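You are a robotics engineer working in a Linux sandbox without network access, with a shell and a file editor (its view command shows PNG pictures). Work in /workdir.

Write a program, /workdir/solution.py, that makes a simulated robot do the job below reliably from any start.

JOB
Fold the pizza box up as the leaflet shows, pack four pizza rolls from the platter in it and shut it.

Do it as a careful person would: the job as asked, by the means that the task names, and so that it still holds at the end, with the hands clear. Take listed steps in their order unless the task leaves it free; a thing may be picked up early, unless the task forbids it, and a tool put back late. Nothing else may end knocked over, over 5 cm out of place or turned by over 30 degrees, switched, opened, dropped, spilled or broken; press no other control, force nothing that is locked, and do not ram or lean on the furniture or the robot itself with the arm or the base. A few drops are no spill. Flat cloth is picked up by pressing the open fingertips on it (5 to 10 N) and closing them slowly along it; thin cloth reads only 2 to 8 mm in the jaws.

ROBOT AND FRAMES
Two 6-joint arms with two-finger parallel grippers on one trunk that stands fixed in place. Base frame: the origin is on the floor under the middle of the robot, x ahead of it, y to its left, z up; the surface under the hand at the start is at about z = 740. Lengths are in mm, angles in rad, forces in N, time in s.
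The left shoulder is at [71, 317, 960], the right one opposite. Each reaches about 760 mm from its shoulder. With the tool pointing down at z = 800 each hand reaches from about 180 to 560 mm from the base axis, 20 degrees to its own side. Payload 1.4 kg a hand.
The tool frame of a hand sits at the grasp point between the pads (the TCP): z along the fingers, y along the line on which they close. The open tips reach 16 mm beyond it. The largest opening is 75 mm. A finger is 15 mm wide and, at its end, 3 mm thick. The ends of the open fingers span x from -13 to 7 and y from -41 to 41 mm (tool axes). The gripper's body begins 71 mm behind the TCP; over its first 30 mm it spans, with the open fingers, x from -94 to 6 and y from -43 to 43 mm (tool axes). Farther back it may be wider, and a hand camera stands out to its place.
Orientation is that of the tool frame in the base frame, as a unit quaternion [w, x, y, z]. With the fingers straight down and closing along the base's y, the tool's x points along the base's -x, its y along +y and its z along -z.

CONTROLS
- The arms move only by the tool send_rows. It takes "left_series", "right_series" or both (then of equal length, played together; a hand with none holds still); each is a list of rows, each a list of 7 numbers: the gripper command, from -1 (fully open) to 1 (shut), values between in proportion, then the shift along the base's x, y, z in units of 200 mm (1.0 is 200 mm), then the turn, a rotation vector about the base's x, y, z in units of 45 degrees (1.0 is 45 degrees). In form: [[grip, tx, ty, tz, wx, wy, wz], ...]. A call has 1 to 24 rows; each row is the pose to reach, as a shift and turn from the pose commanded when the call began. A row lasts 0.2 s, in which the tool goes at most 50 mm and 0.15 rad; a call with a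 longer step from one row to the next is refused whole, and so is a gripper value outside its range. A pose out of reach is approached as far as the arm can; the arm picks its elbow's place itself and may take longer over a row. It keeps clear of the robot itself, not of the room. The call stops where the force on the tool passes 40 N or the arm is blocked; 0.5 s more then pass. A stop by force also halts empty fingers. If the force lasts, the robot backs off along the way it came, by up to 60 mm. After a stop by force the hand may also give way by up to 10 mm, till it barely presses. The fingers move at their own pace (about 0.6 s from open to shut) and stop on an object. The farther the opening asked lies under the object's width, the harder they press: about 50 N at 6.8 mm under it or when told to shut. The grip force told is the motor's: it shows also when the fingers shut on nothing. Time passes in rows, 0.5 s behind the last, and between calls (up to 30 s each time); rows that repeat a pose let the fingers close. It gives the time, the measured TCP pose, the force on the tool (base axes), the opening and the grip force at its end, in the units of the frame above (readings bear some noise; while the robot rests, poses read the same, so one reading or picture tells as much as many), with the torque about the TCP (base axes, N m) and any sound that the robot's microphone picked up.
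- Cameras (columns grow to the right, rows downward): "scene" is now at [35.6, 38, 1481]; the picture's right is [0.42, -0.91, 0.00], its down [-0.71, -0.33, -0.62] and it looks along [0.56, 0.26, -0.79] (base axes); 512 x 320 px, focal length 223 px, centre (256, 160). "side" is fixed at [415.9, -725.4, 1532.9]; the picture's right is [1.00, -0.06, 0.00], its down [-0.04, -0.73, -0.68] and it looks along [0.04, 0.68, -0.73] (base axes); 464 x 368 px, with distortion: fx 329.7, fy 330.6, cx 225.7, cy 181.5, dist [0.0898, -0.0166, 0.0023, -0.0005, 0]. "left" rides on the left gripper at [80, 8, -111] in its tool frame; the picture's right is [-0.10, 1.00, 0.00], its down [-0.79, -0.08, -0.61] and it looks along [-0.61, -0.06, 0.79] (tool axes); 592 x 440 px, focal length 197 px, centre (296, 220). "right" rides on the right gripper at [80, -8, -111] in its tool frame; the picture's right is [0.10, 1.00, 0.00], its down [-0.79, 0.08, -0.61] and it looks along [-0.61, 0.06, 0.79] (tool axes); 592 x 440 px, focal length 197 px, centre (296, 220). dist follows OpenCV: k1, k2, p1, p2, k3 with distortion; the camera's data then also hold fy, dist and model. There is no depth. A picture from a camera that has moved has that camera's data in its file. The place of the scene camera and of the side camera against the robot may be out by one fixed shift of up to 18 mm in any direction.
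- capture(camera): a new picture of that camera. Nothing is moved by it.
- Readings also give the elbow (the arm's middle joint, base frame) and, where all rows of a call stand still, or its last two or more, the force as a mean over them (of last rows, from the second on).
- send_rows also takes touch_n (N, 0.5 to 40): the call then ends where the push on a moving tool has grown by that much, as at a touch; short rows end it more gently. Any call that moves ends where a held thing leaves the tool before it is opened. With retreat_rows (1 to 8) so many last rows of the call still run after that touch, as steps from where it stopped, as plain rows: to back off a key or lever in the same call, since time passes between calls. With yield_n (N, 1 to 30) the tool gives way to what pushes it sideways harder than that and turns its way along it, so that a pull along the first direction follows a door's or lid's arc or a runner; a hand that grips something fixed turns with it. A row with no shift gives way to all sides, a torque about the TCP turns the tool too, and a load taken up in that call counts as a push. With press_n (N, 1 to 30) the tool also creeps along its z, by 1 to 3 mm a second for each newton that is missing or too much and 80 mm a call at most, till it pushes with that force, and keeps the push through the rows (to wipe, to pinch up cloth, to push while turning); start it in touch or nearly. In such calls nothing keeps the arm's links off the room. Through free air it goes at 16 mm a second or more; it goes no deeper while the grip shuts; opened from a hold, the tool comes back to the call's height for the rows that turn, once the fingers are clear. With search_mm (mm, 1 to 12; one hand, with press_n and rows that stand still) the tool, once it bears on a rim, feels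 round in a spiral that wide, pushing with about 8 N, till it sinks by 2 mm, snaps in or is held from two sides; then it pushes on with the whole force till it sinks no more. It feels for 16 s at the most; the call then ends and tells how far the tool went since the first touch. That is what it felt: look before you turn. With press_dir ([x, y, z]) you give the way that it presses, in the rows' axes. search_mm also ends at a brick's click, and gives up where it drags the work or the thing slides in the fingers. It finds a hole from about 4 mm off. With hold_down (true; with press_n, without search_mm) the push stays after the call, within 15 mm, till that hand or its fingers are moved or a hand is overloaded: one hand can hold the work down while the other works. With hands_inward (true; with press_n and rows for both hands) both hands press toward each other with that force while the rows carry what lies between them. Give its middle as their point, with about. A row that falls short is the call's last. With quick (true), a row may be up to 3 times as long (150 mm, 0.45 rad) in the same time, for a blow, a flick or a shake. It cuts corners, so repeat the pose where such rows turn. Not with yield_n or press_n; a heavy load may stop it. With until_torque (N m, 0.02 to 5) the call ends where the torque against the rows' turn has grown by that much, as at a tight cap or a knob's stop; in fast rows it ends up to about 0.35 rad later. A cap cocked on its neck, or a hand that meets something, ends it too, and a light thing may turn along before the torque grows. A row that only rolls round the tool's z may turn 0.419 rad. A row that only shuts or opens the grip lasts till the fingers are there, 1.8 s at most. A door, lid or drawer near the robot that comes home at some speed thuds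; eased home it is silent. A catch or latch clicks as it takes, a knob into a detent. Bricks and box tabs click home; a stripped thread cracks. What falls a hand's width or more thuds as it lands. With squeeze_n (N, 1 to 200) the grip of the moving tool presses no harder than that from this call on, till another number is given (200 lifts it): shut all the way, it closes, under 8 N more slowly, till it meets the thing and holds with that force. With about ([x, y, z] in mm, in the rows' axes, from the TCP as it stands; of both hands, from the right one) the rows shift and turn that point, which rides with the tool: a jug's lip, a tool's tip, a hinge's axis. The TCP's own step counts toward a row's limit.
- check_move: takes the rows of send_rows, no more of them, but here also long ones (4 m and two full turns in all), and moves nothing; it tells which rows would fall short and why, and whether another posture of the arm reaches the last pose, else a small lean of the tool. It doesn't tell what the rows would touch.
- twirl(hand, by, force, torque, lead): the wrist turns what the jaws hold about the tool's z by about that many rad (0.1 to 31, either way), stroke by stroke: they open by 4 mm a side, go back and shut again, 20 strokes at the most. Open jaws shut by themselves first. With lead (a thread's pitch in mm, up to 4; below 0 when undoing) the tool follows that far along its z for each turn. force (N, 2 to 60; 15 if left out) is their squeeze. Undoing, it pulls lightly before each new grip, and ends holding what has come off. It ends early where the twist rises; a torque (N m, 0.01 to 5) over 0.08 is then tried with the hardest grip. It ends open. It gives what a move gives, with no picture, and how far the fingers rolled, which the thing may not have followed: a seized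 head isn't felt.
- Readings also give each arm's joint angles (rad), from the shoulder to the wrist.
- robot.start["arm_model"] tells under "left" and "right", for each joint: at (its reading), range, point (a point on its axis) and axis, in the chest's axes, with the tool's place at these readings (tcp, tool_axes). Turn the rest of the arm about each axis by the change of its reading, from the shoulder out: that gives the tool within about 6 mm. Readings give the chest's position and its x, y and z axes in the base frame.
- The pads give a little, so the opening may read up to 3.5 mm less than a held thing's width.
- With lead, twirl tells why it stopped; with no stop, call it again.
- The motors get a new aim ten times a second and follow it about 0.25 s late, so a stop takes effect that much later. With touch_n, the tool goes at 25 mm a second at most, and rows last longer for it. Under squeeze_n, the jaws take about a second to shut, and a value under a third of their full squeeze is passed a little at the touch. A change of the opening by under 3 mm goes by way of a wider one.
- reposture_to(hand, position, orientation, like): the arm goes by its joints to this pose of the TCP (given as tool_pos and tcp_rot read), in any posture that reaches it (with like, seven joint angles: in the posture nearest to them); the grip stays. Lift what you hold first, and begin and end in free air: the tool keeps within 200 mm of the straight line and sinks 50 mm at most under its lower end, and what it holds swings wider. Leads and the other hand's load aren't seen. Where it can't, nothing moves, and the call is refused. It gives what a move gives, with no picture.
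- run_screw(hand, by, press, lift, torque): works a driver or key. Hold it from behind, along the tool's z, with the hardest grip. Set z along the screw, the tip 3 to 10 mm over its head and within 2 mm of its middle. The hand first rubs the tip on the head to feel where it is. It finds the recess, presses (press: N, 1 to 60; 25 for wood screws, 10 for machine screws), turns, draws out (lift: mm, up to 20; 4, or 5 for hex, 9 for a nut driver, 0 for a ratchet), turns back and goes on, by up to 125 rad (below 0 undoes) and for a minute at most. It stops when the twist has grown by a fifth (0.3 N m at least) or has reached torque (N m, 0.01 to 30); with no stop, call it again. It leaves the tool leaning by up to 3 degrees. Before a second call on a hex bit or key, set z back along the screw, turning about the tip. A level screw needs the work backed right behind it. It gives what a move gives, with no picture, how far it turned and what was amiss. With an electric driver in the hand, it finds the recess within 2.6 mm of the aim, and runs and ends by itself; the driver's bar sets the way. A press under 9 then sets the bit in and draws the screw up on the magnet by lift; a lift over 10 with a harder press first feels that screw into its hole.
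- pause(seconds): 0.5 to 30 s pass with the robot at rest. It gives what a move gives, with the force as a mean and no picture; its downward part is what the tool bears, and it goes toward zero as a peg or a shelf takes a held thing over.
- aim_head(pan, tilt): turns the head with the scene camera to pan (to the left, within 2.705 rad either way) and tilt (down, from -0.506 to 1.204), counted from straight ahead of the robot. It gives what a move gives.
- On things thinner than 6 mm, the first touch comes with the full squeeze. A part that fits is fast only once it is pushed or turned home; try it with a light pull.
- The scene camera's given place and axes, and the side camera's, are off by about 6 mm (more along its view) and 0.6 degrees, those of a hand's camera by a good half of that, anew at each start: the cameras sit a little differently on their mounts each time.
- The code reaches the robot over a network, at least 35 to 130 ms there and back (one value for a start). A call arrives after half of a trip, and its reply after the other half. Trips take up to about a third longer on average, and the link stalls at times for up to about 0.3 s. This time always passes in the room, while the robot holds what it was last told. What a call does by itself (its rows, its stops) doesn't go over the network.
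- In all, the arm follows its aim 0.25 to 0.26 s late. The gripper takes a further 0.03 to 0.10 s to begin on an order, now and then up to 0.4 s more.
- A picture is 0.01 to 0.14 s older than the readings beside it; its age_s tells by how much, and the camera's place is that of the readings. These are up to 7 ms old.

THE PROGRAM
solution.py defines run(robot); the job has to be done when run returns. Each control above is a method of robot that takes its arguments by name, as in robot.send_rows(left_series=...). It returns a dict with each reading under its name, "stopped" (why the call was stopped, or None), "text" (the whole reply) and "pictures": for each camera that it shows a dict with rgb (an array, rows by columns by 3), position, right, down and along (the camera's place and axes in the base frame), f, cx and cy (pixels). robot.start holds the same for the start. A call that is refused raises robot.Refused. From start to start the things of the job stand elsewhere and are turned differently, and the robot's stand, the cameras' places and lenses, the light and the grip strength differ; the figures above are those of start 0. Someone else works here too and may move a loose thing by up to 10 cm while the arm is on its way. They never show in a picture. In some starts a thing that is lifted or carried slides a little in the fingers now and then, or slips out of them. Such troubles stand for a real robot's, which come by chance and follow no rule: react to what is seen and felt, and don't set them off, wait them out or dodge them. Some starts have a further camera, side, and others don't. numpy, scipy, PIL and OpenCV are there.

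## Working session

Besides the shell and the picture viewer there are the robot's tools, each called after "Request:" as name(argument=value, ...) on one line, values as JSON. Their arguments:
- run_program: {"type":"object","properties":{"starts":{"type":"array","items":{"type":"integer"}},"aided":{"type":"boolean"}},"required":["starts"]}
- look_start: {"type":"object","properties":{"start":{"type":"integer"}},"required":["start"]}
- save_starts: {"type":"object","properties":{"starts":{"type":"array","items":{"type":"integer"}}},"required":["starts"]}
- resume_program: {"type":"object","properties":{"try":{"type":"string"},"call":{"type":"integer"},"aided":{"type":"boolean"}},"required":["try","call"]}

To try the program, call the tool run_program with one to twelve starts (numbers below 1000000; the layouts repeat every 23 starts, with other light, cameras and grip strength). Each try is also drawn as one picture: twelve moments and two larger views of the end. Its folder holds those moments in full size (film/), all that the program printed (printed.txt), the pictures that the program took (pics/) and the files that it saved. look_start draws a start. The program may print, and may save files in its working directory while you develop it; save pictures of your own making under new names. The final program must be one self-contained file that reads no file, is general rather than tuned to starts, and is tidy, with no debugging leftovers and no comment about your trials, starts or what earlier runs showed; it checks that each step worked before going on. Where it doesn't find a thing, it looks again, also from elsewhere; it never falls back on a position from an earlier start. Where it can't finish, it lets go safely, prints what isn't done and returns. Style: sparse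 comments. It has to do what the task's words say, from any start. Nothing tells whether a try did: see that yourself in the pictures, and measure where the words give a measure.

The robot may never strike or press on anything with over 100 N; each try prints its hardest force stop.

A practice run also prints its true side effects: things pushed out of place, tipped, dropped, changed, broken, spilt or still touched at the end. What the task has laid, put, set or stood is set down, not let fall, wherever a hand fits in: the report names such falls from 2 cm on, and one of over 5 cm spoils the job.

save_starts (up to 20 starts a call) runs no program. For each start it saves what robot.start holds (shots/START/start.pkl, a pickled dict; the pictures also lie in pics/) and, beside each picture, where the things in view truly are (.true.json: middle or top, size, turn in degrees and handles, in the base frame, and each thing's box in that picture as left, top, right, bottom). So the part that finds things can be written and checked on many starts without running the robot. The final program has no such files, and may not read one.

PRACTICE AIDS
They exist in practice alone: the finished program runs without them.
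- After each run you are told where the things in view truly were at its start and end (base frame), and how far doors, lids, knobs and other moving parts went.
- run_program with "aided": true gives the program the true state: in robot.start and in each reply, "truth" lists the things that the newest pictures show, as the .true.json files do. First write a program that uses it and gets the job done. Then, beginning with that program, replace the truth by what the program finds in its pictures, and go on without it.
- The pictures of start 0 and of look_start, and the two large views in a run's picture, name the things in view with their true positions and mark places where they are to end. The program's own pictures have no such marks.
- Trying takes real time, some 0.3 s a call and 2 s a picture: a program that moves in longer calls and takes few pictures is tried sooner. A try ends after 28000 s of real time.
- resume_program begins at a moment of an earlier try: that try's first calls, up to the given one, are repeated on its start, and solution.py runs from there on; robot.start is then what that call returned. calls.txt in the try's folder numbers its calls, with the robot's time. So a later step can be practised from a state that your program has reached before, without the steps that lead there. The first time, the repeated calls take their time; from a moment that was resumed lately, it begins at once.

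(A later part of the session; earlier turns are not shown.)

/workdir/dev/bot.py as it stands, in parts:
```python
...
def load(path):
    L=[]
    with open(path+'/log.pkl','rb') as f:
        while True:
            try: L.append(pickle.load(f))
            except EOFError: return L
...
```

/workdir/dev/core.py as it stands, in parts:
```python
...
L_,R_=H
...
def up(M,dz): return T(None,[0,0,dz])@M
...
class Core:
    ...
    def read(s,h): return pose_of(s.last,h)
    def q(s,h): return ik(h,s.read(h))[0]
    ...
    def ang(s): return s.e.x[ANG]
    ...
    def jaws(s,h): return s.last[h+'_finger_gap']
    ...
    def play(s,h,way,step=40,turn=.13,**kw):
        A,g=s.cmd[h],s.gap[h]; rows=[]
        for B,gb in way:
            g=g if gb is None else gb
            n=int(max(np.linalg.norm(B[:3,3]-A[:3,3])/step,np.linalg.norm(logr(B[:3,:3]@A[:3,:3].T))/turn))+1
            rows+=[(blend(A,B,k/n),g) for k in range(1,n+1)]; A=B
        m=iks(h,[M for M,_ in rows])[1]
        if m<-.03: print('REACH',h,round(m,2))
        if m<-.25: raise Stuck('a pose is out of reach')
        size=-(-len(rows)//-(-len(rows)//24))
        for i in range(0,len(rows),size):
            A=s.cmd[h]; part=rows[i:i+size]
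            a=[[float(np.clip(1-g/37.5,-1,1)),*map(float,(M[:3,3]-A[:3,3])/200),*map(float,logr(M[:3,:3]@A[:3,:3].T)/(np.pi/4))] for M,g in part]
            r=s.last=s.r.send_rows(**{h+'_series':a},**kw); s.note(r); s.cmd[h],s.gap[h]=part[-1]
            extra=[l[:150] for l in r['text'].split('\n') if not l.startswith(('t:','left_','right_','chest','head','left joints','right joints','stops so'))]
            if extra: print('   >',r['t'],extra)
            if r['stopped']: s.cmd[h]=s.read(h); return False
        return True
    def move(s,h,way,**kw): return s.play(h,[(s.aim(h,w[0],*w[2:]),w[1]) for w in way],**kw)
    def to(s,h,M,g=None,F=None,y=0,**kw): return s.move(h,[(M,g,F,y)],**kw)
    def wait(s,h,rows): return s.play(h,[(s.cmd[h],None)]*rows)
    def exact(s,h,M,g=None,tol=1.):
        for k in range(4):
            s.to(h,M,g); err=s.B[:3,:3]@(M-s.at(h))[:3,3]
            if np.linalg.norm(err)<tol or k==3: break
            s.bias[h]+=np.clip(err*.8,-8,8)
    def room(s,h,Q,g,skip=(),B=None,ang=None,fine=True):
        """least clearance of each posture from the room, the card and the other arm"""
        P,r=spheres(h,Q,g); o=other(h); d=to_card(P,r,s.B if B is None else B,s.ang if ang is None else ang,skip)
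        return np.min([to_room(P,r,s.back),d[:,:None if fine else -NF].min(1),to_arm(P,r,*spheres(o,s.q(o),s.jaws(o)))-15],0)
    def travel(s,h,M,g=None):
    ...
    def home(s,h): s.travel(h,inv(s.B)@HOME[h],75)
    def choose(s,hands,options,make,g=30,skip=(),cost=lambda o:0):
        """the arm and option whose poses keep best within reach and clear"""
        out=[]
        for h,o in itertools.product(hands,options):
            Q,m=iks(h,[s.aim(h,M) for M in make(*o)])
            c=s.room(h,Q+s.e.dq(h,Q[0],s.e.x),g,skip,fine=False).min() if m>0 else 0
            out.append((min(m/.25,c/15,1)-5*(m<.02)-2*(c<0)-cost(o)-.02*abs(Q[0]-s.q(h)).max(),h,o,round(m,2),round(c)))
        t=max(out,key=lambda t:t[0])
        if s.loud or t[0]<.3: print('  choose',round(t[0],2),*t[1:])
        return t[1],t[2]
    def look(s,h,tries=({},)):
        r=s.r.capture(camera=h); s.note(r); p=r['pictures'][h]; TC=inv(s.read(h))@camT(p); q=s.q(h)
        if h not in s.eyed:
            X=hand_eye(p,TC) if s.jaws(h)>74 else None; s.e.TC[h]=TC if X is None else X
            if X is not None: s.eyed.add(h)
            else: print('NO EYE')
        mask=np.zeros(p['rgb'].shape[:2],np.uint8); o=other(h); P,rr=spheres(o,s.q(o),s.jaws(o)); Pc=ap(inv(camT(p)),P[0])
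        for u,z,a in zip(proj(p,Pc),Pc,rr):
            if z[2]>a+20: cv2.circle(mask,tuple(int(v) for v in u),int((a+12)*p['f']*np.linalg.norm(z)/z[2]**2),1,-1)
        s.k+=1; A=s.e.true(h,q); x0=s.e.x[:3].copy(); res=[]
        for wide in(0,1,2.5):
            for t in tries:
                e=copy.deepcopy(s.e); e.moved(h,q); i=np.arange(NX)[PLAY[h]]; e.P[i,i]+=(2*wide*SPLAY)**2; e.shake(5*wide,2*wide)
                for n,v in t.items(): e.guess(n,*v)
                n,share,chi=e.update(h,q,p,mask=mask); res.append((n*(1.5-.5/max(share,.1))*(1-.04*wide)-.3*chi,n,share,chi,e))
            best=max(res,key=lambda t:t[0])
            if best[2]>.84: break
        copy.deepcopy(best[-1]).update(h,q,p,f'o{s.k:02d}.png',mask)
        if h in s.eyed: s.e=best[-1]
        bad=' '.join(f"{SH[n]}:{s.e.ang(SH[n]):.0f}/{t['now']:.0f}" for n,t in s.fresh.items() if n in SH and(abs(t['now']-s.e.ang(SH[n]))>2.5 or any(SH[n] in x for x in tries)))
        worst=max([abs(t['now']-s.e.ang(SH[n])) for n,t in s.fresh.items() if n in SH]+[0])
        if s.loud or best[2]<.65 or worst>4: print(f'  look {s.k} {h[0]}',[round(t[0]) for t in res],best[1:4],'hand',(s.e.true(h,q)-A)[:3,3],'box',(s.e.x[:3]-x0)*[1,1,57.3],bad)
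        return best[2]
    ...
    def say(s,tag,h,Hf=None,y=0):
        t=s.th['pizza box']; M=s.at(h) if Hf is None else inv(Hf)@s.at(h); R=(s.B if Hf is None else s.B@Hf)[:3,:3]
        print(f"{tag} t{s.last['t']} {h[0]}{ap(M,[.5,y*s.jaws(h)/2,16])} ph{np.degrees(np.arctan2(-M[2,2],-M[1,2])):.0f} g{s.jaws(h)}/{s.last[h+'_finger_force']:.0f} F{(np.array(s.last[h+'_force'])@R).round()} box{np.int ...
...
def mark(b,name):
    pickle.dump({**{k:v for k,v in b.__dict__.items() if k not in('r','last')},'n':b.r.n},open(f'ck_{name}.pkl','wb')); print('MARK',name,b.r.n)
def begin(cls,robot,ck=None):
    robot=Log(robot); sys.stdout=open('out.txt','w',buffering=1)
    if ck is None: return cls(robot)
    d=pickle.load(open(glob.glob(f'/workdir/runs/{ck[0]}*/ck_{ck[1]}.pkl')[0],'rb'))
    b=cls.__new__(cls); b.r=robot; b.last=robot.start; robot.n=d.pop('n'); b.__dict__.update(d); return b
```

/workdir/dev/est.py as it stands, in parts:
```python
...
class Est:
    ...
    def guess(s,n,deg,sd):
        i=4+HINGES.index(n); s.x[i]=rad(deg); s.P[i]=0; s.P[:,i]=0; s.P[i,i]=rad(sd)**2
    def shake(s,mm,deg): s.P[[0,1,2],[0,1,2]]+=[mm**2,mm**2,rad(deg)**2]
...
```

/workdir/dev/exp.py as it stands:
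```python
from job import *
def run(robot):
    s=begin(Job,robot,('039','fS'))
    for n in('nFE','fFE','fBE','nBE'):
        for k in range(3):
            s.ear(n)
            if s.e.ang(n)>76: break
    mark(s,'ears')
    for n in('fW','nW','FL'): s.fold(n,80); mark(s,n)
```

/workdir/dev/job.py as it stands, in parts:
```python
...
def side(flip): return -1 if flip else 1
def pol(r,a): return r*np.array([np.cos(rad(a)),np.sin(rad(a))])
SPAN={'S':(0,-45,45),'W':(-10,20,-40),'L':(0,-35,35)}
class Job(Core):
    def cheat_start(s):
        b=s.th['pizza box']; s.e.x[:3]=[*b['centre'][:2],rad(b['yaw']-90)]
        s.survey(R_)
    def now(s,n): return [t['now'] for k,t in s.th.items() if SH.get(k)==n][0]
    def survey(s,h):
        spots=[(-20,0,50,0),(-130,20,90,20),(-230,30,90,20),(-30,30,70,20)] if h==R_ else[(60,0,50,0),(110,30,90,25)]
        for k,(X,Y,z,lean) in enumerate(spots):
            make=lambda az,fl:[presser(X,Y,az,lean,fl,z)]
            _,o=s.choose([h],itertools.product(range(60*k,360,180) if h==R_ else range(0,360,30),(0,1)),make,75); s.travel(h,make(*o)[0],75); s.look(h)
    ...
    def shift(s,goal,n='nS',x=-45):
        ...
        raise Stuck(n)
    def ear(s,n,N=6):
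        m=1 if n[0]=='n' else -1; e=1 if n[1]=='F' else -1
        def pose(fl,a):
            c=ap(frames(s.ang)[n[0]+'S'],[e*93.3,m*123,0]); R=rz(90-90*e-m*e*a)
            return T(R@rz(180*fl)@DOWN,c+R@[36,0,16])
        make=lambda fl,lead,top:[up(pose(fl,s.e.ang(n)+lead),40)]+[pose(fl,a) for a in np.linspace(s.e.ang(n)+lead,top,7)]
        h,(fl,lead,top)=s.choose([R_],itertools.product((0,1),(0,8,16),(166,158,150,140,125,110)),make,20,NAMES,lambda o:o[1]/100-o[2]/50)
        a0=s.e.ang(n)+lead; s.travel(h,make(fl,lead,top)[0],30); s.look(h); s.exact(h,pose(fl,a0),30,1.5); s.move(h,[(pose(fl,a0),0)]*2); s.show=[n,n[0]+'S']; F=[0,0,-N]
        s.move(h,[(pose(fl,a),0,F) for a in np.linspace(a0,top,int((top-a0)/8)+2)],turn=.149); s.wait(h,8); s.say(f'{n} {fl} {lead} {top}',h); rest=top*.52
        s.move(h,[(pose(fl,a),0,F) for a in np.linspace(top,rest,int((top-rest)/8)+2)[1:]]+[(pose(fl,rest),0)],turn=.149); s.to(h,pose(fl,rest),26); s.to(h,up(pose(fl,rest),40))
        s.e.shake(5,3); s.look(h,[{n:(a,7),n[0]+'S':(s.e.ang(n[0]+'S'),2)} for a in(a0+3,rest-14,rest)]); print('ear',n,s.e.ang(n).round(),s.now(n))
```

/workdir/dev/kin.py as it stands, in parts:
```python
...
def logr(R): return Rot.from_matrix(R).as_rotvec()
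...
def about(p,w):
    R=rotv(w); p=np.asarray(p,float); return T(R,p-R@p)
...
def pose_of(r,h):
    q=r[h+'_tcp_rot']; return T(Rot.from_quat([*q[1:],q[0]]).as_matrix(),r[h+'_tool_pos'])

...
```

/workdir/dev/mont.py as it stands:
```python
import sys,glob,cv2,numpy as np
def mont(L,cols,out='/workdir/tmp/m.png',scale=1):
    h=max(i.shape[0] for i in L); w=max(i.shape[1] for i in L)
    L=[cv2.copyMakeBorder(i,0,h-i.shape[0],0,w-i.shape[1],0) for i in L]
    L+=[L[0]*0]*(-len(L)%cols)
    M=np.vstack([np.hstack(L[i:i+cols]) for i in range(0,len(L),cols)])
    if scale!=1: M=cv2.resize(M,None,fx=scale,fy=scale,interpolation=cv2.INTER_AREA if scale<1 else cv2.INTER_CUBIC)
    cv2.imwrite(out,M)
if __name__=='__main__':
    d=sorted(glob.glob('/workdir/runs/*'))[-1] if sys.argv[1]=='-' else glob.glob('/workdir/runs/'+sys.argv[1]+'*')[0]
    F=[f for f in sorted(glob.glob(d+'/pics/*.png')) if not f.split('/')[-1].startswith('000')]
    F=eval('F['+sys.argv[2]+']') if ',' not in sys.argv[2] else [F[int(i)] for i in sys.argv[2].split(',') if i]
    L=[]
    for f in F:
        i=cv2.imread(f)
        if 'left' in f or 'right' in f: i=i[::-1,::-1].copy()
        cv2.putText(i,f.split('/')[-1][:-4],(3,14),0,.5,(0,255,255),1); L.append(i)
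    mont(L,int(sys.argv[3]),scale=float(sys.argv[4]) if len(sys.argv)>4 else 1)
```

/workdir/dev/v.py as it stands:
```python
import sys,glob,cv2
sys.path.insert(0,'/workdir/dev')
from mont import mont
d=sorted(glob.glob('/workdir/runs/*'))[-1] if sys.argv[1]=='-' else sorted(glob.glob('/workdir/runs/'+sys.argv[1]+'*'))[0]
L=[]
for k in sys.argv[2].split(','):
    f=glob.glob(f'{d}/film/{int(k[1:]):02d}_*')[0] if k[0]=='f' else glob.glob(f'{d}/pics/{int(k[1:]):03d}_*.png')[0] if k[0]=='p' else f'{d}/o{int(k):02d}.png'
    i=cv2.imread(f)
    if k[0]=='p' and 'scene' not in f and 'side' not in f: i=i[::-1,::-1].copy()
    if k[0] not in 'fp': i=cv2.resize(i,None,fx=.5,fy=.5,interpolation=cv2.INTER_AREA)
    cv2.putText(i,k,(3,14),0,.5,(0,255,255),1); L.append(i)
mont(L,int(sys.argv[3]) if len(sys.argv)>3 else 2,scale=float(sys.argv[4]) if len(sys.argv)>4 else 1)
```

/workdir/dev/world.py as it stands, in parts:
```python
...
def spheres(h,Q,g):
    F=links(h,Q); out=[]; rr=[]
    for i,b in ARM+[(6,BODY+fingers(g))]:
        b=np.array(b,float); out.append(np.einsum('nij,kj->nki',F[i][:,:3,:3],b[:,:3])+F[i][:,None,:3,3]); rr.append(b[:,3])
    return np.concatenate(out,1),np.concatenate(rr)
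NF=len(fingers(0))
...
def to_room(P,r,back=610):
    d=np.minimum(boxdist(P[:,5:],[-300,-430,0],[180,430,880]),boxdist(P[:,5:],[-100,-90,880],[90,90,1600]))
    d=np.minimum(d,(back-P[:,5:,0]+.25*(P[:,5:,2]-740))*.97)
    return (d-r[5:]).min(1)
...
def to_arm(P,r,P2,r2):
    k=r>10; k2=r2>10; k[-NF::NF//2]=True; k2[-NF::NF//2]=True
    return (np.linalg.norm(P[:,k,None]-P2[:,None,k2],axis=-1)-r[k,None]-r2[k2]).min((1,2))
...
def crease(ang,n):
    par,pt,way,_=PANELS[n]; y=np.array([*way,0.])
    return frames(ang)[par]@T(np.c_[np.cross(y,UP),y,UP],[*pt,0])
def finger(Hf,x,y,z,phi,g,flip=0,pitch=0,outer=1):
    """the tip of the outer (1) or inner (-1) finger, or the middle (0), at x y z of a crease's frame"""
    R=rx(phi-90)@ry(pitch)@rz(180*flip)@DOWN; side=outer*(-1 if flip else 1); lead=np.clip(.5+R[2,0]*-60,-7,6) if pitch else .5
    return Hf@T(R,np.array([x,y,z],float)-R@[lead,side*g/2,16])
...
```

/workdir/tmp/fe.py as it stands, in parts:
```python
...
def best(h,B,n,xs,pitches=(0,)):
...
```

```bash
cd /workdir; head -36 runs/040_start58/out.txt | cut -c1-200; grep MARK runs/040_start58/out.txt
```

```text
  look 21 r [154] (168, 0.86, 0.8) hand [-1.4 -0.1 -0.5] box [ 0.2 -0.7 -0.1] fFE:0/-5
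nFE 0 0 158 t149.0 r[58.  82.7 30.2] ph90 g2.2/52 F[ 1. -1.  3.] box[ 377 -194  742],2,0 nFE=158 nS=90
  look 22 r [187, 196, 198, 175, 185, 185, 157, 170, 174] (232, 0.78, 4.6) hand [ 1.2 -0.3 -0.8] box [-2.8  1.8  0.8] nFE:80/83 nS:85/84 fFE:0/-5 fBE:-0/-5
ear nFE 80.0 83.0
  look 23 r [233, 220, 209] (265, 0.81, 3.2) hand [-1.3  1.9  0.4] box [ 0.  -1.1 -0.4] fFE:0/-5 nFE:80/83 fBE:-0/-5
fFE 1 16 166 t172.1 r[ 52.3 -73.2  41.8] ph88 g1.9/52 F[-0.  0. 15.] box[ 462 -230  741],44,0 fFE=122 fS=92
  look 24 r [-54, -37, -43, 126, 140, 134, 112, 139, 127] (181, 0.74, 9.3) hand [ 2.5 -2.8 -1. ] box [-9.9  2.  -8.5] fFE:70/68 fS:82/79 nFE:80/83 fBE:-0/-5
ear fFE 70.0 67.8
  look 25 r [195, 188, 180] (216, 0.84, 2.7) hand [-0.2  0.9  0.5] box [-1.2  0.8 -1. ] fFE:70/67 fS:82/79 nFE:80/83 fBE:-0/-5
fFE 1 0 166 t190.4 r[ 59.7 -86.9  29.2] ph91 g2.2/52 F[ 1. -2.  6.] box[ 394 -218  751],9,6 fFE=149 fS=84
  look 26 r [-73, -73, -59, -62, -64, -51, 158, 153, 135] (206, 0.8, 13.6) hand [-3.7  4.6 -0.9] box [ 22.2 -22.3  13.7] fFE:71/71 fS:82/81 nFE:80/83 fBE:-0/-5
ear fFE 71.0 71.1
  look 27 r [181, 182, 171] (211, 0.83, 0.3) hand [ 0.4 -0.3 -0.2] box [ 1.5 -0.6  0.3] fBE:-0/-5
fFE 1 0 166 t207.3 r[ 60.8 -86.3  31.1] ph91 g2.2/52 F[-1.  2.  5.] box[ 422 -233  750],20,5 fFE=154 fS=86
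  look 28 r [-53, -64, -67, -63, -63, -67, 173, 170, 147] (216, 0.84, 9.4) hand [-0.8  0.5 -0.8] box [ 25.2 -14.4  12.1] fFE:72/75 fS:83/82 fBE:-0/-5
ear fFE 72.0 75.0
  look 29 r [107, 102, 101] (134, 0.72, 2.2) hand [ 2.1 -2.9  1.8] box [ 5.8 -4.   1.5] fBE:-0/-5 fFE:72/75
fBE 1 0 166 t230.2 r[-58.8 -83.6  30.5] ph90 g2.2/52 F[-1. -1.  6.] box[ 441 -204  741],6,0 fBE=149 fS=90
  look 30 r [-47, -64, -49, -35, -48, -50, -46, -57, -45] (49, 0.23, 11.2) hand [ 5.6 -2.3 -2.5] box [-15.2   3.9  -1.9] fBE:13/71 fS:86/82 fFE:72/75
ear fBE 13.0 71.4
  look 31 r [-81, -82, 111] (155, 0.75, 16.2) hand [-3.5  0.8  1.8] box [ 32.6  21.3 -10.2] fBE:11/71 fS:86/82
fBE 1 0 166 t250.4 r[-58.7 -72.9  10. ] ph93 g0.0/38 F[ 0. -0. -0.] box[ 451 -197  741],7,0 fBE=146 fS=74
  look 32 r [159, 182, 195] (218, 0.85, 13.9) hand [-1.5  2.1 -1.2] box [11.5 13.8 -0.4] fBE:90/85 fS:82/74 fFE:72/75
ear fBE 90.0 84.9
  look 33 r [126, 123, 103] (148, 0.77, 0.4) hand [1.1 0.3 1.2] box [ 0.4  0.2 -0. ] fBE:89/85 fS:82/74
nBE 0 0 166 t273.8 r[-55.6  85.5  34.7] ph90 g1.9/52 F[ 1. -2.  6.] box[ 448 -191  744],8,2 nBE=166 nS=90
  look 34 r [326, 344, 340] (374, 0.87, 8.3) hand [ 0.1 -0.4 -1.4] box [-6.9 -0.8  1.2] nBE:87/86 nS:85/84 fBE:89/85 fS:82/74
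ear nBE 87.0 85.5
MARK ears 180
  choose -4.01 right (-40, 1) 0.04 -27
REACH right -0.05
  look 35 r [161] (173, 0.88, 1.1) hand [-0.1  0.9  0.5] box [ 0.2  0.4 -0. ] fBE:89/85 fS:81/74
   > 291.1 ['stopped in row 5 (right hand): the arm was blocked (hand on something outside); the commanded pose is now the measured one']
pinch fW (-40, 1) N21 sq13 phi86 a0.1 86.0 [-23.5  -0.2] g67.0/0 F[-7. 19.] | 86.8 [-16.2  -1.9] g54.8/13 F[ 3. 18.] | g37.4 a0.2 => 0.2
  look 36 r [158, 153, 142] (172, 0.86, 0.2) hand [ 0.6 -0.1  1. ] box [-0.3  0.6 -0. ] fW:0/0 fBE:89/85 fS:81/74
  choose -4.03 right (-40, 1) 0.03 -27
MARK ears 180
MARK fW 363
MARK nW 425
MARK FL 453
```

```bash
cd /workdir; python3 - <<'E'
p='dev/core.py'; t=open(p).read()
t=t.replace("        if m<-.03: print('REACH',h,round(m,2))","        if m<-.03 and s.last['t']>getattr(s,'tr',0)+10: s.tr=s.last['t']; print('REACH',h,round(m,2))")
t=t.replace("if s.loud or best[2]<.65 or worst>4:","if s.loud or best[2]<.65 or worst>7:")
open(p,'w').write(t)
p='dev/job.py'; t=open(p).read()
t=t.replace("def ear(s,n,N=6):","def ear(s,n,N=0):")
t+='''    def settle(s,goal,tol=18):
        for k in range(3):
            D=inv(s.B)@goal
            if np.linalg.norm(D[:2,3])<tol and abs(logr(D[:3,:3])[2])<rad(5): return
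            s.shift(goal)
    def hold(s):
        pose=lambda fl,phi,p,z=1.5:finger(crease(s.ang,'FW'),0,86,z,phi,0,fl,p,0)
        h,o=s.choose([L_],itertools.product((0,1),(45,52),(0,-15,15)),lambda *o:[pose(*o,40),pose(*o)],0,NAMES,lambda o:o[1]/200+abs(o[2])/150)
        s.travel(h,pose(*o,40),0); s.look(h); s.exact(h,pose(*o,10),0,2); s.move(h,[(pose(*o,3),0,[0,0,-k]) for k in(0,3,6,8)]); s.say('hold',h)
        return pose(*o,60)
    def front(s):
        Hf=lambda:crease(s.ang,'FW')
        wall=lambda x,fl,p:finger(crease(s.ang,'nS'),x,*pol(24,s.e.ang('nS')),s.e.ang('nS')+2,0,fl,p,0)
        def pose(fl,p,I,O=None,phi=45):
            d=np.subtract(I if O is None else O,I); g=np.linalg.norm(d)
            return finger(Hf(),0,*I,90+np.degrees(np.arctan2(d[1],d[0])) if g else phi,g,fl,p,-1),g
        lift=[(88,10),(78,30),(60,50),(40,58),(20,63),(2,63)]
        roll=[((-10,62),(4,48)),((-22,60),(1.5,36.5)),((-35,50),(1.5,25)),((-32,35),(1.5,17)),((-24,23),(1.5,16)),((-14,16),(1.5,15)),((-8,14),(1.5,14))]
        _,o=s.choose([L_],itertools.product((0,1),(0,-10,10,-20,20)),lambda *o:[pose(*o,I)[0] for I in lift]+[pose(*o,*r)[0] for r in roll],30,NAMES,lambda o:abs(o[1])/50)
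        s.travel(L_,pose(*o,(125,45))[0],0)
        _,w=s.choose([R_],itertools.product((-65,65),(0,1),(0,-20,20)),lambda *w:[up(wall(*w),45),wall(*w)],30,NAMES,lambda w:(wall(*w)[0,3]+wall(*w)[0,3]*0-ap(wall(*w),[80,0,-180])[0]*-.3)/300)
        print('front',o,w); s.travel(R_,up(wall(*w),45),30); s.look(R_); M=wall(*w); s.exact(R_,M,30,1.5); s.move(R_,[(M,0)]*2); s.look(L_); s.show=['FW','WT','IW','nS','fS','nFE','fFE']
        s.to(R_,about([-96.6,0,0],[0,-rad(9),0])@M,0,step=8); s.say('pitched',R_); s.r.capture(camera=L_)
        s.move(L_,[pose(*o,(120,12)),pose(*o,lift[0])],step=15); s.say('under',L_,Hf())
        s.to(R_,M,0,[0,0,-4],step=8); s.say('down',R_)
        for I in lift[1:]: s.move(L_,[pose(*o,I)],step=10); s.say(f'{I}',L_,Hf())
        for r in roll: s.move(L_,[pose(*o,*r)],step=6); s.say(f'{r}',L_,Hf(),-side(o[0]))
        X=pose(*o,*roll[-1])[0]; s.move(L_,[(X,0)]*2); s.say('shut',L_,Hf()); s.to(L_,X,35); s.say('open',L_,Hf()); s.to(L_,up(X,70))
        for n in('FW','WT','IW','nS','fS','nFE','fFE'): s.e.guess(n,90,3)
        s.e.shake(4,2); s.look(L_); s.to(R_,M,30); s.to(R_,up(M,50)); s.say('end',R_)
'''
open(p,'w').write(t)
open('dev/exp.py','w').write('''from job import *
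G=T(rz(90),[385,-195,740])
def run(robot):
    s=begin(Job,robot,('039','fS')); s.survey(L_); U=s.hold()
    for n in('nFE','fFE','fBE','nBE'):
        for k in range(3):
            s.ear(n)
            if s.e.ang(n)>76: break
    s.to(L_,U); mark(s,'ears')
    s.front(); mark(s,'front')
''')
E
```

```text
(no output)
```

Request:
resume_program(try="039_start58", call=99, aided=true)

```text
start 58: the program ran to its end; ended at 301 s after 100 calls; force stops 0; side effects: pizza box inner is still touched; picture: runs/041_start58/film.png
truly, at the start (base frame, mm): pizza box middle [390.0, -195.0, 741.0], turned -178.0 degrees; pizza roll middle [379.0, 193.0, 754.0], turned -41.0 degrees; pizza box inside top [390.0, -197.0, 743.0], turned -178.0 degrees; pizza roll middle [506.0, 207.0, 754.0], turned -161.0 degrees; pizza roll middle [441.0, 264.0, 754.0], turned 119.0 degrees; pizza roll middle [444.0, 136.0, 754.0], turned 39.0 degrees; pizza box right front ear middle [270.0, -76.0, 741.0], turned to -0.0 degrees (shut 90.0, open 0.0); pizza box right side middle [274.0, -199.0, 741.0], turned to 0.0 degrees (shut 90.0, open 0.0); pizza box front wall middle [386.0, -74.0, 741.0], turned to -0.0 degrees (shut 90.0, open 0.0); pizza box wall top middle [385.0, -47.0, 741.0], turned to -0.0 degrees (shut 90.0, open 0.0); pizza box inner wall middle [384.0, -20.0, 741.0], turned to 0.0 degrees (shut 90.0, open 0.0); platter middle [443.0, 200.0, 745.0], turned -41.0 degrees; pizza box right back ear middle [278.0, -319.0, 741.0], turned to 0.0 degrees (shut 90.0, open 0.0); pizza box left front ear middle [501.0, -69.0, 741.0], turned to -0.0 degrees (shut 90.0, open 0.0); pizza box back wall middle [394.0, -316.0, 741.0], turned to -0.0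 degrees (shut 90.0, open 0.0); pizza box left side middle [505.0, -192.0, 741.0], turned to 0.0 degrees (shut 90.0, open 0.0)
truly, at the end (base frame, mm): pizza box middle [441.0, -258.0, 742.0], turned -166.0 degrees; pizza roll middle [379.0, 193.0, 754.0], turned -41.0 degrees; pizza box inside top [441.0, -260.0, 743.0], turned -166.0 degrees; pizza roll middle [506.0, 207.0, 754.0], turned -161.0 degrees; pizza roll middle [441.0, 264.0, 754.0], turned 119.0 degrees; pizza roll middle [444.0, 136.0, 754.0], turned 39.0 degrees; pizza box right side middle [349.0, -281.0, 766.0], turned to 83.8 degrees (shut 90.0, open 0.0); pizza box inner wall middle [409.0, -133.0, 790.0], turned to 4.2 degrees (shut 90.0, open 0.0); pizza box wall top middle [407.0, -123.0, 765.0], turned to 84.6 degrees (shut 90.0, open 0.0); pizza box front wall middle [412.0, -143.0, 752.0], turned to 24.8 degrees (shut 90.0, open 0.0); pizza box right back ear middle [399.0, -366.0, 768.0], turned to 86.8 degrees (shut 90.0, open 0.0); pizza box left front ear middle [482.0, -152.0, 769.0], turned to 91.8 degrees (shut 90.0, open 0.0); pizza box right front ear middle [355.0, -183.0, 769.0], turned to 88.4 degrees (shut 90.0, open 0.0); pizza box back wall middle [470.0, -375.0, 742.0], turned to -0.0 degrees (shut 90.0, open 0.0); pizza box left back ear middle [530.0, -334.0, 769.0], turned to 84.3 degrees (shut 90.0, open 0.0); pizza box left side middle [533.0, -235.0, 765.0], turned to 82.0 degrees (shut 90.0, open 0.0)
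truly, parts that move: pizza box right front ear turns from 90 (shut) to 0 (open) degrees: -0 at the start, -1 to 164.9 on the way, 88.4 at the end; pizza box right side turns from 90 (shut) to 0 (open) degrees: 0 at the start, 0 to 89.7 on the way, 83.8 at the end; pizza box front wall turns from 90 (shut) to 0 (open) degrees: -0 at the start, -3.8 to 61 on the way, 24.8 at the end; pizza box wall top turns from 90 (shut) to 0 (open) degrees: -0 at the start, -0.9 to 114.6 on the way, 84.6 at the end; pizza box inner wall turns from 90 (shut) to 0 (open) degrees: 0 at the start, -0.3 to 15.9 on the way, 4.2 at the end; pizza box right back ear turns from 90 (shut) to 0 (open) degrees: 0 at the start, 0 to 164.6 on the way, 86.8 at the end; pizza box left front ear turns from 90 (shut) to 0 (open) degrees: -0 at the start, -4.8 to 162.9 on the way, 91.8 at the end; pizza box back wall turns from 90 (shut) to 0 (open) degrees: -0 at the start, -2.4 to 6.4 on the way, -0 at the end
```

```bash
cd /workdir; dev/o
```

```text
  choose -5.12 left (150, 1) -0.02 0
TIGHT left -4.0 [117. -47.]
   > 140.2 ['left hand out of reach, approached as far as the arm can: row 15 (row 15: the arm would meet the other arm; short by 26.0 mm and 0.07 rad)']
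RESYNC [-75.9  30.9 -83. ]
   > 141.0 ['left hand out of reach, approached as far as the arm can: row 1 (row 1: the arm would meet the other arm; short by 39.0 mm and 0.105 rad)']
NO EYE
RESYNC [-76.2  31.  -82.6]
NO EYE
NO EYE
hold t152.1 l[184.3  -1.4   2.4] ph89 g0.0/35 F[0. 0. 9.] box[ 380 -194  741],2,0 fS=82
nFE 0 0 166 t166.5 r[57.7 84.8 32.8] ph90 g2.2/52 F[-0. -1. -0.] box[ 378 -195  742],1,0 nFE=165 nS=90
ear nFE 82.0 86.1
fFE 1 16 166 t187.9 r[ 74.6 -95.5  31.6] ph87 g2.2/52 F[ 5. -2.  1.] box[ 436 -201  744],22,2 fFE=139 fS=93
  look 27 r [-68, -70, -73, -62, -67, -74, -53, 35, 16] (109, 0.46, 17.3) hand [-8.7 -0.8 -7. ] box [ 30.  -11.8  15.5] fFE:75/77 nFE:83/86 fS:83/82 fBE:-0/-5
ear fFE 75.0 76.7
fFE 1 0 166 t206.2 r[ 59.5 -85.5  35.5] ph90 g1.9/52 F[-0. -1.  0.] box[ 431 -202  753],20,7 fFE=163 fS=89
ear fFE 84.0 86.6
fBE 1 0 166 t227.9 r[-59.3 -74.   33.4] ph91 g2.2/52 F[-2. -1.  2.] box[ 427 -202  741],19,0 fBE=155 fS=88
ear fBE 81.0 84.4
nBE 0 0 166 t251.2 r[-59.1  82.8  33.2] ph90 g2.2/52 F[-0.  0. -1.] box[ 427 -202  742],19,1 nBE=165 nS=90
ear nBE 90.0 86.8
MARK ears 169
  choose 0.21 left (1, -10) 0.12 22
front (1, -10) (-65, 0, 0)
NO EYE
pitched t279.2 r[-69.6  92.4  29.8] ph88 g2.2/52 F[2. 1. 0.] box[ 427 -202  756],19,8 nS=88 fFE=87 nFE=86
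under t281.1 l[ 7.1 87.7 11. ] ph44 g0.0/34 F[0. 2. 1.] box[ 427 -202  756],19,8 nS=88 fFE=87 nFE=86
down t282.4 r[-65.1  92.4  23.9] ph88 g2.2/52 F[-2.  1.  7.] box[ 427 -202  742],19,0 IW=4 WT=4 nS=88 FW=8 fFE=87 nFE=86
(78, 30) t283.6 l[ 6.2 91.6 14.4] ph48 g0.0/35 F[0. 4. 1.] box[ 427 -202  742],19,0 IW=4 WT=5 nS=88 FW=10 fFE=87 nFE=86
(60, 50) t284.8 l[ 7.9 88.6 21.4] ph51 g0.0/35 F[-1.  6. -2.] box[ 427 -203  742],19,0 IW=7 WT=8 nS=88 FW=12 fFE=87 nFE=86
(40, 58) t285.9 l[14.5 76.3 29.2] ph53 g0.0/34 F[1. 8. 1.] box[ 429 -212  742],16,0 IW=10 WT=12 nS=89 FW=13 fFE=87 nFE=86
(20, 63) t287.1 l[18.6 53.  41.6] ph52 g0.0/35 F[1. 7. 0.] box[ 432 -220  742],14,0 IW=16 WT=36 nS=89 FW=9 fFE=87 nFE=86
(2, 63) t288.1 l[17.8 34.8 39.4] ph52 g0.0/35 F[-1.  8.  2.] box[ 432 -220  742],14,0 IW=12 WT=49 FW=17 nS=89 fFE=87 nFE=86
((-10, 62), (4, 48)) t289.1 l[17.1 16.7 40.9] ph51 g19.6/0 F[0. 3. 2.] box[ 432 -221  742],14,0 IW=11 WT=87 FW=22 nS=89 fFE=87 nFE=86 fS=82
((-22, 60), (1.5, 36.5)) t290.1 l[16.9  1.7 44.1] ph50 g33.3/0 F[-0.  8.  4.] box[ 432 -221  742],14,0 WT=107 IW=9 FW=30 nS=89 fFE=89 nFE=86 fS=82
((-35, 50), (1.5, 25)) t291.3 l[ 16.1 -22.9  52.6] ph57 g44.4/0 F[-4. 12.  6.] box[ 432 -220  742],14,0 IW=10 WT=109 FW=41 nS=88 fFE=110 nFE=107 fS=84
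((-32, 35), (1.5, 17)) t292.3 l[ 16.3 -26.   51.5] ph62 g39.6/6 F[-3. 11.  8.] box[ 433 -221  742],14,0 WT=107 IW=9 FW=49 nS=88 fFE=134 nFE=139 fS=85
((-24, 23), (1.5, 16)) t293.2 l[ 17.6 -25.9  51.3] ph74 g28.5/9 F[-2.  7.  8.] box[ 435 -222  742],14,0 WT=106 IW=6 FW=61 nS=88 fFE=156 nFE=158 fS=87
((-14, 16), (1.5, 15)) t294.2 l[ 19.  -14.3  50.4] ph85 g15.2/0 F[-1.  5.  8.] box[ 435 -222  742],14,0 WT=104 IW=6 FW=58 nS=88 fFE=120 nFE=104 fS=82
((-8, 14), (1.5, 14)) t295.5 l[20.3 -0.1 44.3] ph90 g9.6/0 F[-1.  5.  8.] box[ 435 -222  742],14,0 IW=7 WT=108 FW=38 nS=88 fFE=94 nFE=84 fS=82
shut t296.7 l[20.1  3.9 41. ] ph90 g0.0/40 F[-1.  5.  7.] box[ 434 -221  742],14,0 IW=7 WT=110 FW=31 nS=88 fFE=92 nFE=84 fS=82
open t297.7 l[20.  22.2 39.5] ph94 g34.4/0 F[-2.  7.  8.] box[ 435 -221  742],14,0 WT=115 IW=6 FW=26 nS=88 fFE=93 nFE=85 fS=82
   > 298.5 ['left hand out of reach, approached as far as the arm can: row 1 (row 1: the arm would meet the other arm; short by 22.0 mm and 0.0 rad)']
NO EYE
  look 36 l [-38, -15, -42] (27, 0.25, 5.9) hand [0. 0. 0.] box [0. 0. 0.] WT:90/114 IW:90/6 nBE:90/87 FW:90/30 fFE:90/97 fBE:81/84 fS:90/82
   > 300.2 ['right hand out of reach, approached as far as the arm can: row 1 (row 1: the arm would meet the other arm; short by 3.0 mm and 0.017 rad)']
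   > 301.0 ['right hand out of reach, approached as far as the arm can: row 1 (row 1: the arm would meet the other arm; short by 20.0 mm and 0.0 rad)']
end t301.0 r[-63.6  97.   23.1] ph90 g30.3/0 F[-1.  0. -2.] box[ 441 -258  742],14,0 nS=84 IW=4 WT=85 FW=25 fFE=92 nFE=88 fS=82
MARK front 199
```

```bash
cd /workdir; cat > tmp/arm.py <<'E'
import sys,glob; sys.path.insert(0,'dev')
from core import *
L=load(glob.glob('runs/'+sys.argv[1]+'*')[0])
for i,(n,kw,r) in enumerate(L):
    if n!='send_rows': continue
    S=[spheres(h,ik(h,pose_of(r,h))[0],r[h+'_finger_gap']) for h in H]
    d=to_arm(*S[0],*S[1])[0]
    if d<60 or 'other arm' in r['text']:
        D=np.linalg.norm(S[0][0][0][:,None]-S[1][0][0][None],axis=-1)-S[0][1][:,None]-S[1][1]
        a,b=np.unravel_index(D.argmin(),D.shape)
        print(r['t'],round(d),a,b,'MEET' if 'other arm' in r['text'] else '',np.round(r['left_tool_pos']),np.round(r['right_tool_pos']))
E
python3 tmp/arm.py 041; python3 dev/v.py 041 f7,f8,f9,f10,f11,f12 3 1; ls runs/041_start58/film
```

```text
140.2 -3 14 12 MEET [388. -53. 890.] [ 465. -198.  825.]
141.0 -2 14 12 MEET [388. -53. 890.] [ 465. -198.  825.]
145.3 32 43 30  [348. -88. 845.] [ 465. -198.  825.]
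155.1 46 10 14  [375.  -1. 755.] [274. -72. 827.]
156.5 36 23 27  [375.  -1. 755.] [275. -71. 786.]
157.3 40 23 27  [375.  -1. 755.] [272. -76. 785.]
158.1 40 23 27  [375.  -1. 755.] [273. -75. 788.]
159.2 39 23 27  [374.  -2. 755.] [276. -74. 788.]
177.3 20 13 23  [374.  -2. 755.] [465. -64. 829.]
179.1 13 14 23  [374.  -2. 755.] [468. -66. 789.]
179.9 17 14 23  [374.  -2. 755.] [467. -69. 785.]
181.1 18 14 23  [375.  -2. 755.] [464. -69. 782.]
185.8 44 24 30  [373.  -5. 755.] [ 467. -122.  786.]
187.9 44 24 30  [373.  -5. 755.] [ 467. -122.  785.]
190.7 58 24 32  [373.  -5. 755.] [445. -88. 786.]
197.1 58 24 32  [373.  -4. 755.] [449. -87. 792.]
198.0 57 24 32  [373.  -4. 755.] [444. -87. 788.]
198.8 57 24 32  [373.  -4. 755.] [443. -88. 789.]
199.6 58 24 32  [373.  -4. 755.] [445. -87. 792.]
200.8 59 24 32  [373.  -4. 755.] [446. -88. 795.]
204.0 50 24 30  [374.  -4. 755.] [ 480. -124.  794.]
206.2 50 24 30  [373.  -4. 755.] [ 480. -124.  794.]
292.3 54 30 27  [ 409. -111.  799.] [ 352. -310.  778.]
293.2 29 14 13  [ 413. -116.  805.] [ 353. -310.  778.]
294.2 0 14 13  [ 413. -113.  808.] [ 353. -310.  778.]
295.5 -6 14 15  [ 410. -102.  802.] [ 353. -310.  778.]
296.7 -6 14 15  [ 410. -103.  799.] [ 353. -310.  778.]
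297.7 -2 14 15  [404. -87. 797.] [ 353. -310.  778.]
298.5 -2 14 15 MEET [405. -88. 800.] [ 353. -310.  778.]
300.2 -13 14 15 MEET [ 407. -108.  797.] [ 351. -299.  774.]
301.0 -13 14 15 MEET [ 407. -108.  797.] [ 349. -299.  776.]
00_135s.png
01_145s.png
02_164s.png
03_177s.png
04_188s.png
05_198s.png
06_221s.png
07_233s.png
08_249s.png
09_263s.png
10_292s.png
11_301s.pngTraceback (most recent call last):
  File "/workdir/dev/v.py", line 7, in <module>
    f=glob.glob(f'{d}/film/{int(k[1:]):02d}_*')[0] if k[0]=='f' else glob.glob(f'{d}/pics/{int(k[1:]):03d}_*.png')[0] if k[0]=='p' else f'{d}/o{int(k):02d}.png'
      ~~~~~~~~~~~~~~~~~~~~~~~~~~~~~~~~~~~~~~~~~^^^
IndexError: list index out of range
```

View /workdir/runs/041_start58/film.png

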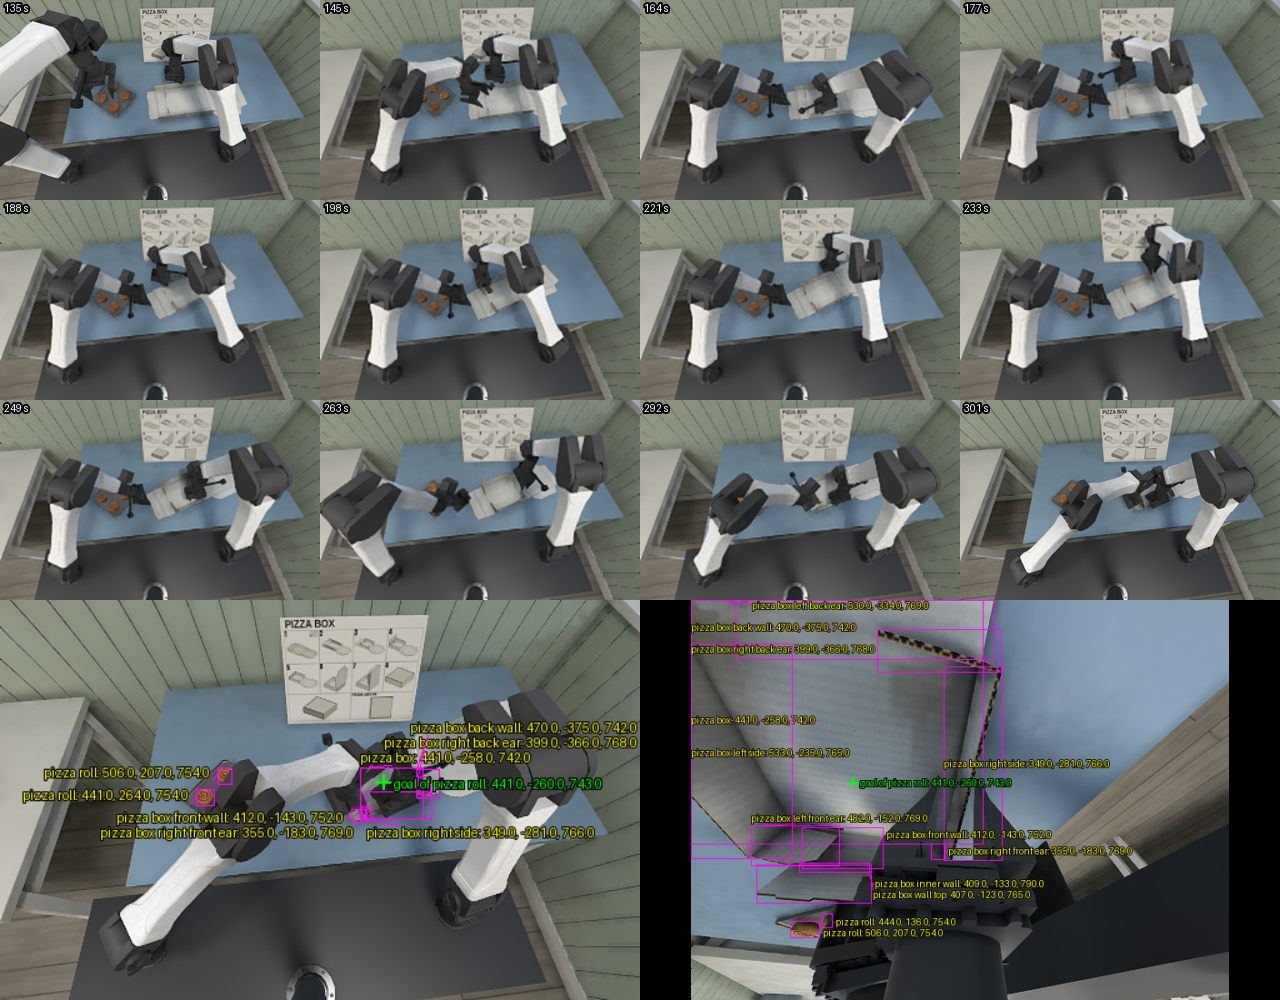

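```bash
cd /workdir; python3 - <<'E'
p='dev/core.py'; t=open(p).read()
t=t.replace("def room(s,h,Q,g,skip=(),B=None,ang=None,fine=True):","def room(s,h,Q,g,skip=(),B=None,ang=None,fine=True,others=None):")
t=t.replace("        return np.min([to_room(P,r,s.back),d[:,:None if fine else -NF].min(1),to_arm(P,r,*spheres(o,s.q(o),s.jaws(o)))-15],0)",
"        apart=[to_arm(P,r,*spheres(o,q,s.jaws(o)))-10 for q in([s.q(o)] if others is None else others)]\n        return np.min([to_room(P,r,s.back),d[:,:None if fine else -NF].min(1),*apart],0)")
t=t.replace("cost=lambda o:0):","cost=lambda o:0,others=None):").replace("g,skip,fine=False).min()","g,skip,fine=False,others=others).min()")
open(p,'w').write(t)
p='dev/job.py'; t=open(p).read()
t=t.replace("""        s.move(h,[(pose(fl,a),0,F) for a in np.linspace(a0,top,int((top-a0)/8)+2)],turn=.149); s.wait(h,8)""",
"""        if s.slow:
            s.say('grip',h)
            for a in np.linspace(a0,top,12)[1:]: s.move(h,[(pose(fl,a),0)]); s.say(f'{a:.0f} {ap(pose(fl,a),[0,0,16])} tq{s.last[h+"_wrist_torque"]}',h)
        else: s.move(h,[(pose(fl,a),0,F) for a in np.linspace(a0,top,int((top-a0)/8)+2)],turn=.149)
        s.wait(h,8)""").replace("class Job(Core):","class Job(Core):\n    slow=0")
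open(p,'w').write(t)
open('dev/exp.py','w').write('''from job import *
G=T(rz(90),[385,-195,740])
def run(robot):
    s=begin(Job,robot,('039','fS')); s.home(R_); s.survey(L_); U=s.hold(); s.U=U; mark(s,'hold'); s.slow=1
    for n in('fFE','fBE','nFE'): s.ear(n)
''')
E
```

```text
(no output)
```

Request:
resume_program(try="039_start58", call=99, aided=true)

```text
start 58: the program ran to its end; ended at 240 s after 75 calls; force stops 0; side effects: pizza box inner is still touched; picture: runs/042_start58/film.png
truly, at the start (base frame, mm): pizza box middle [390.0, -195.0, 741.0], turned -178.0 degrees; pizza roll middle [379.0, 193.0, 754.0], turned -41.0 degrees; pizza box inside top [390.0, -197.0, 743.0], turned -178.0 degrees; pizza roll middle [506.0, 207.0, 754.0], turned -161.0 degrees; pizza roll middle [441.0, 264.0, 754.0], turned 119.0 degrees; pizza roll middle [444.0, 136.0, 754.0], turned 39.0 degrees; pizza box right front ear middle [270.0, -76.0, 741.0], turned to -0.0 degrees (shut 90.0, open 0.0); pizza box right side middle [274.0, -199.0, 741.0], turned to 0.0 degrees (shut 90.0, open 0.0); pizza box front wall middle [386.0, -74.0, 741.0], turned to -0.0 degrees (shut 90.0, open 0.0); pizza box wall top middle [385.0, -47.0, 741.0], turned to -0.0 degrees (shut 90.0, open 0.0); pizza box inner wall middle [384.0, -20.0, 741.0], turned to 0.0 degrees (shut 90.0, open 0.0); platter middle [443.0, 200.0, 745.0], turned -41.0 degrees; pizza box right back ear middle [278.0, -319.0, 741.0], turned to 0.0 degrees (shut 90.0, open 0.0); pizza box left front ear middle [501.0, -69.0, 741.0], turned to -0.0 degrees (shut 90.0, open 0.0); pizza box back wall middle [394.0, -316.0, 741.0], turned to -0.0 degrees (shut 90.0, open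 0.0); pizza box left side middle [505.0, -192.0, 741.0], turned to 0.0 degrees (shut 90.0, open 0.0)
truly, at the end (base frame, mm): pizza box middle [408.0, -199.0, 742.0], turned -168.0 degrees; pizza roll middle [379.0, 193.0, 754.0], turned -41.0 degrees; pizza box inside top [409.0, -201.0, 743.0], turned -168.0 degrees; pizza roll middle [506.0, 207.0, 754.0], turned -161.0 degrees; pizza roll middle [441.0, 264.0, 754.0], turned 119.0 degrees; pizza roll middle [444.0, 136.0, 754.0], turned 39.0 degrees; pizza box inner wall middle [373.0, -27.0, 741.0], turned to 0.5 degrees (shut 90.0, open 0.0); pizza box right front ear middle [325.0, -119.0, 769.0], turned to 86.1 degrees (shut 90.0, open 0.0); pizza box wall top middle [379.0, -54.0, 742.0], turned to 0.4 degrees (shut 90.0, open 0.0); pizza box front wall middle [384.0, -81.0, 742.0], turned to -1.1 degrees (shut 90.0, open 0.0); pizza box right side middle [316.0, -218.0, 766.0], turned to 83.7 degrees (shut 90.0, open 0.0); pizza box left front ear middle [454.0, -88.0, 770.0], turned to 76.9 degrees (shut 90.0, open 0.0); pizza box left side middle [501.0, -180.0, 766.0], turned to 81.9 degrees (shut 90.0, open 0.0); platter middle [443.0, 200.0, 745.0], turned -41.0 degrees; pizza box right back ear middle [341.0, -336.0, 765.0], turned to 0.7 degrees (shut 90.0, open 0.0); pizza box left back ear middle [494.0, -279.0, 769.0], turned to 85.3 degrees (shut 90.0, open 0.0)
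truly, parts that move: pizza box right front ear turns from 90 (shut) to 0 (open) degrees: -0 at the start, -1.5 to 164.2 on the way, 86.1 at the end; pizza box right side turns from 90 (shut) to 0 (open) degrees: 0 at the start, 0 to 90 on the way, 83.7 at the end; pizza box front wall turns from 90 (shut) to 0 (open) degrees: -0 at the start, -4.8 to 0.2 on the way, -1.1 at the end; pizza box wall top turns from 90 (shut) to 0 (open) degrees: -0 at the start, -0.3 to 0.6 on the way, 0.4 at the end; pizza box inner wall turns from 90 (shut) to 0 (open) degrees: 0 at the start, 0 to 1.3 on the way, 0.5 at the end; pizza box right back ear turns from 90 (shut) to 0 (open) degrees: 0 at the start, 0 to 0.8 on the way, 0.7 at the end; pizza box left front ear turns from 90 (shut) to 0 (open) degrees: -0 at the start, -4.8 to 146.6 on the way, 76.9 at the end; pizza box back wall turns from 90 (shut) to 0 (open) degrees: -0 at the start, -0.5 to 1.7 on the way, 0.1 at the end
```

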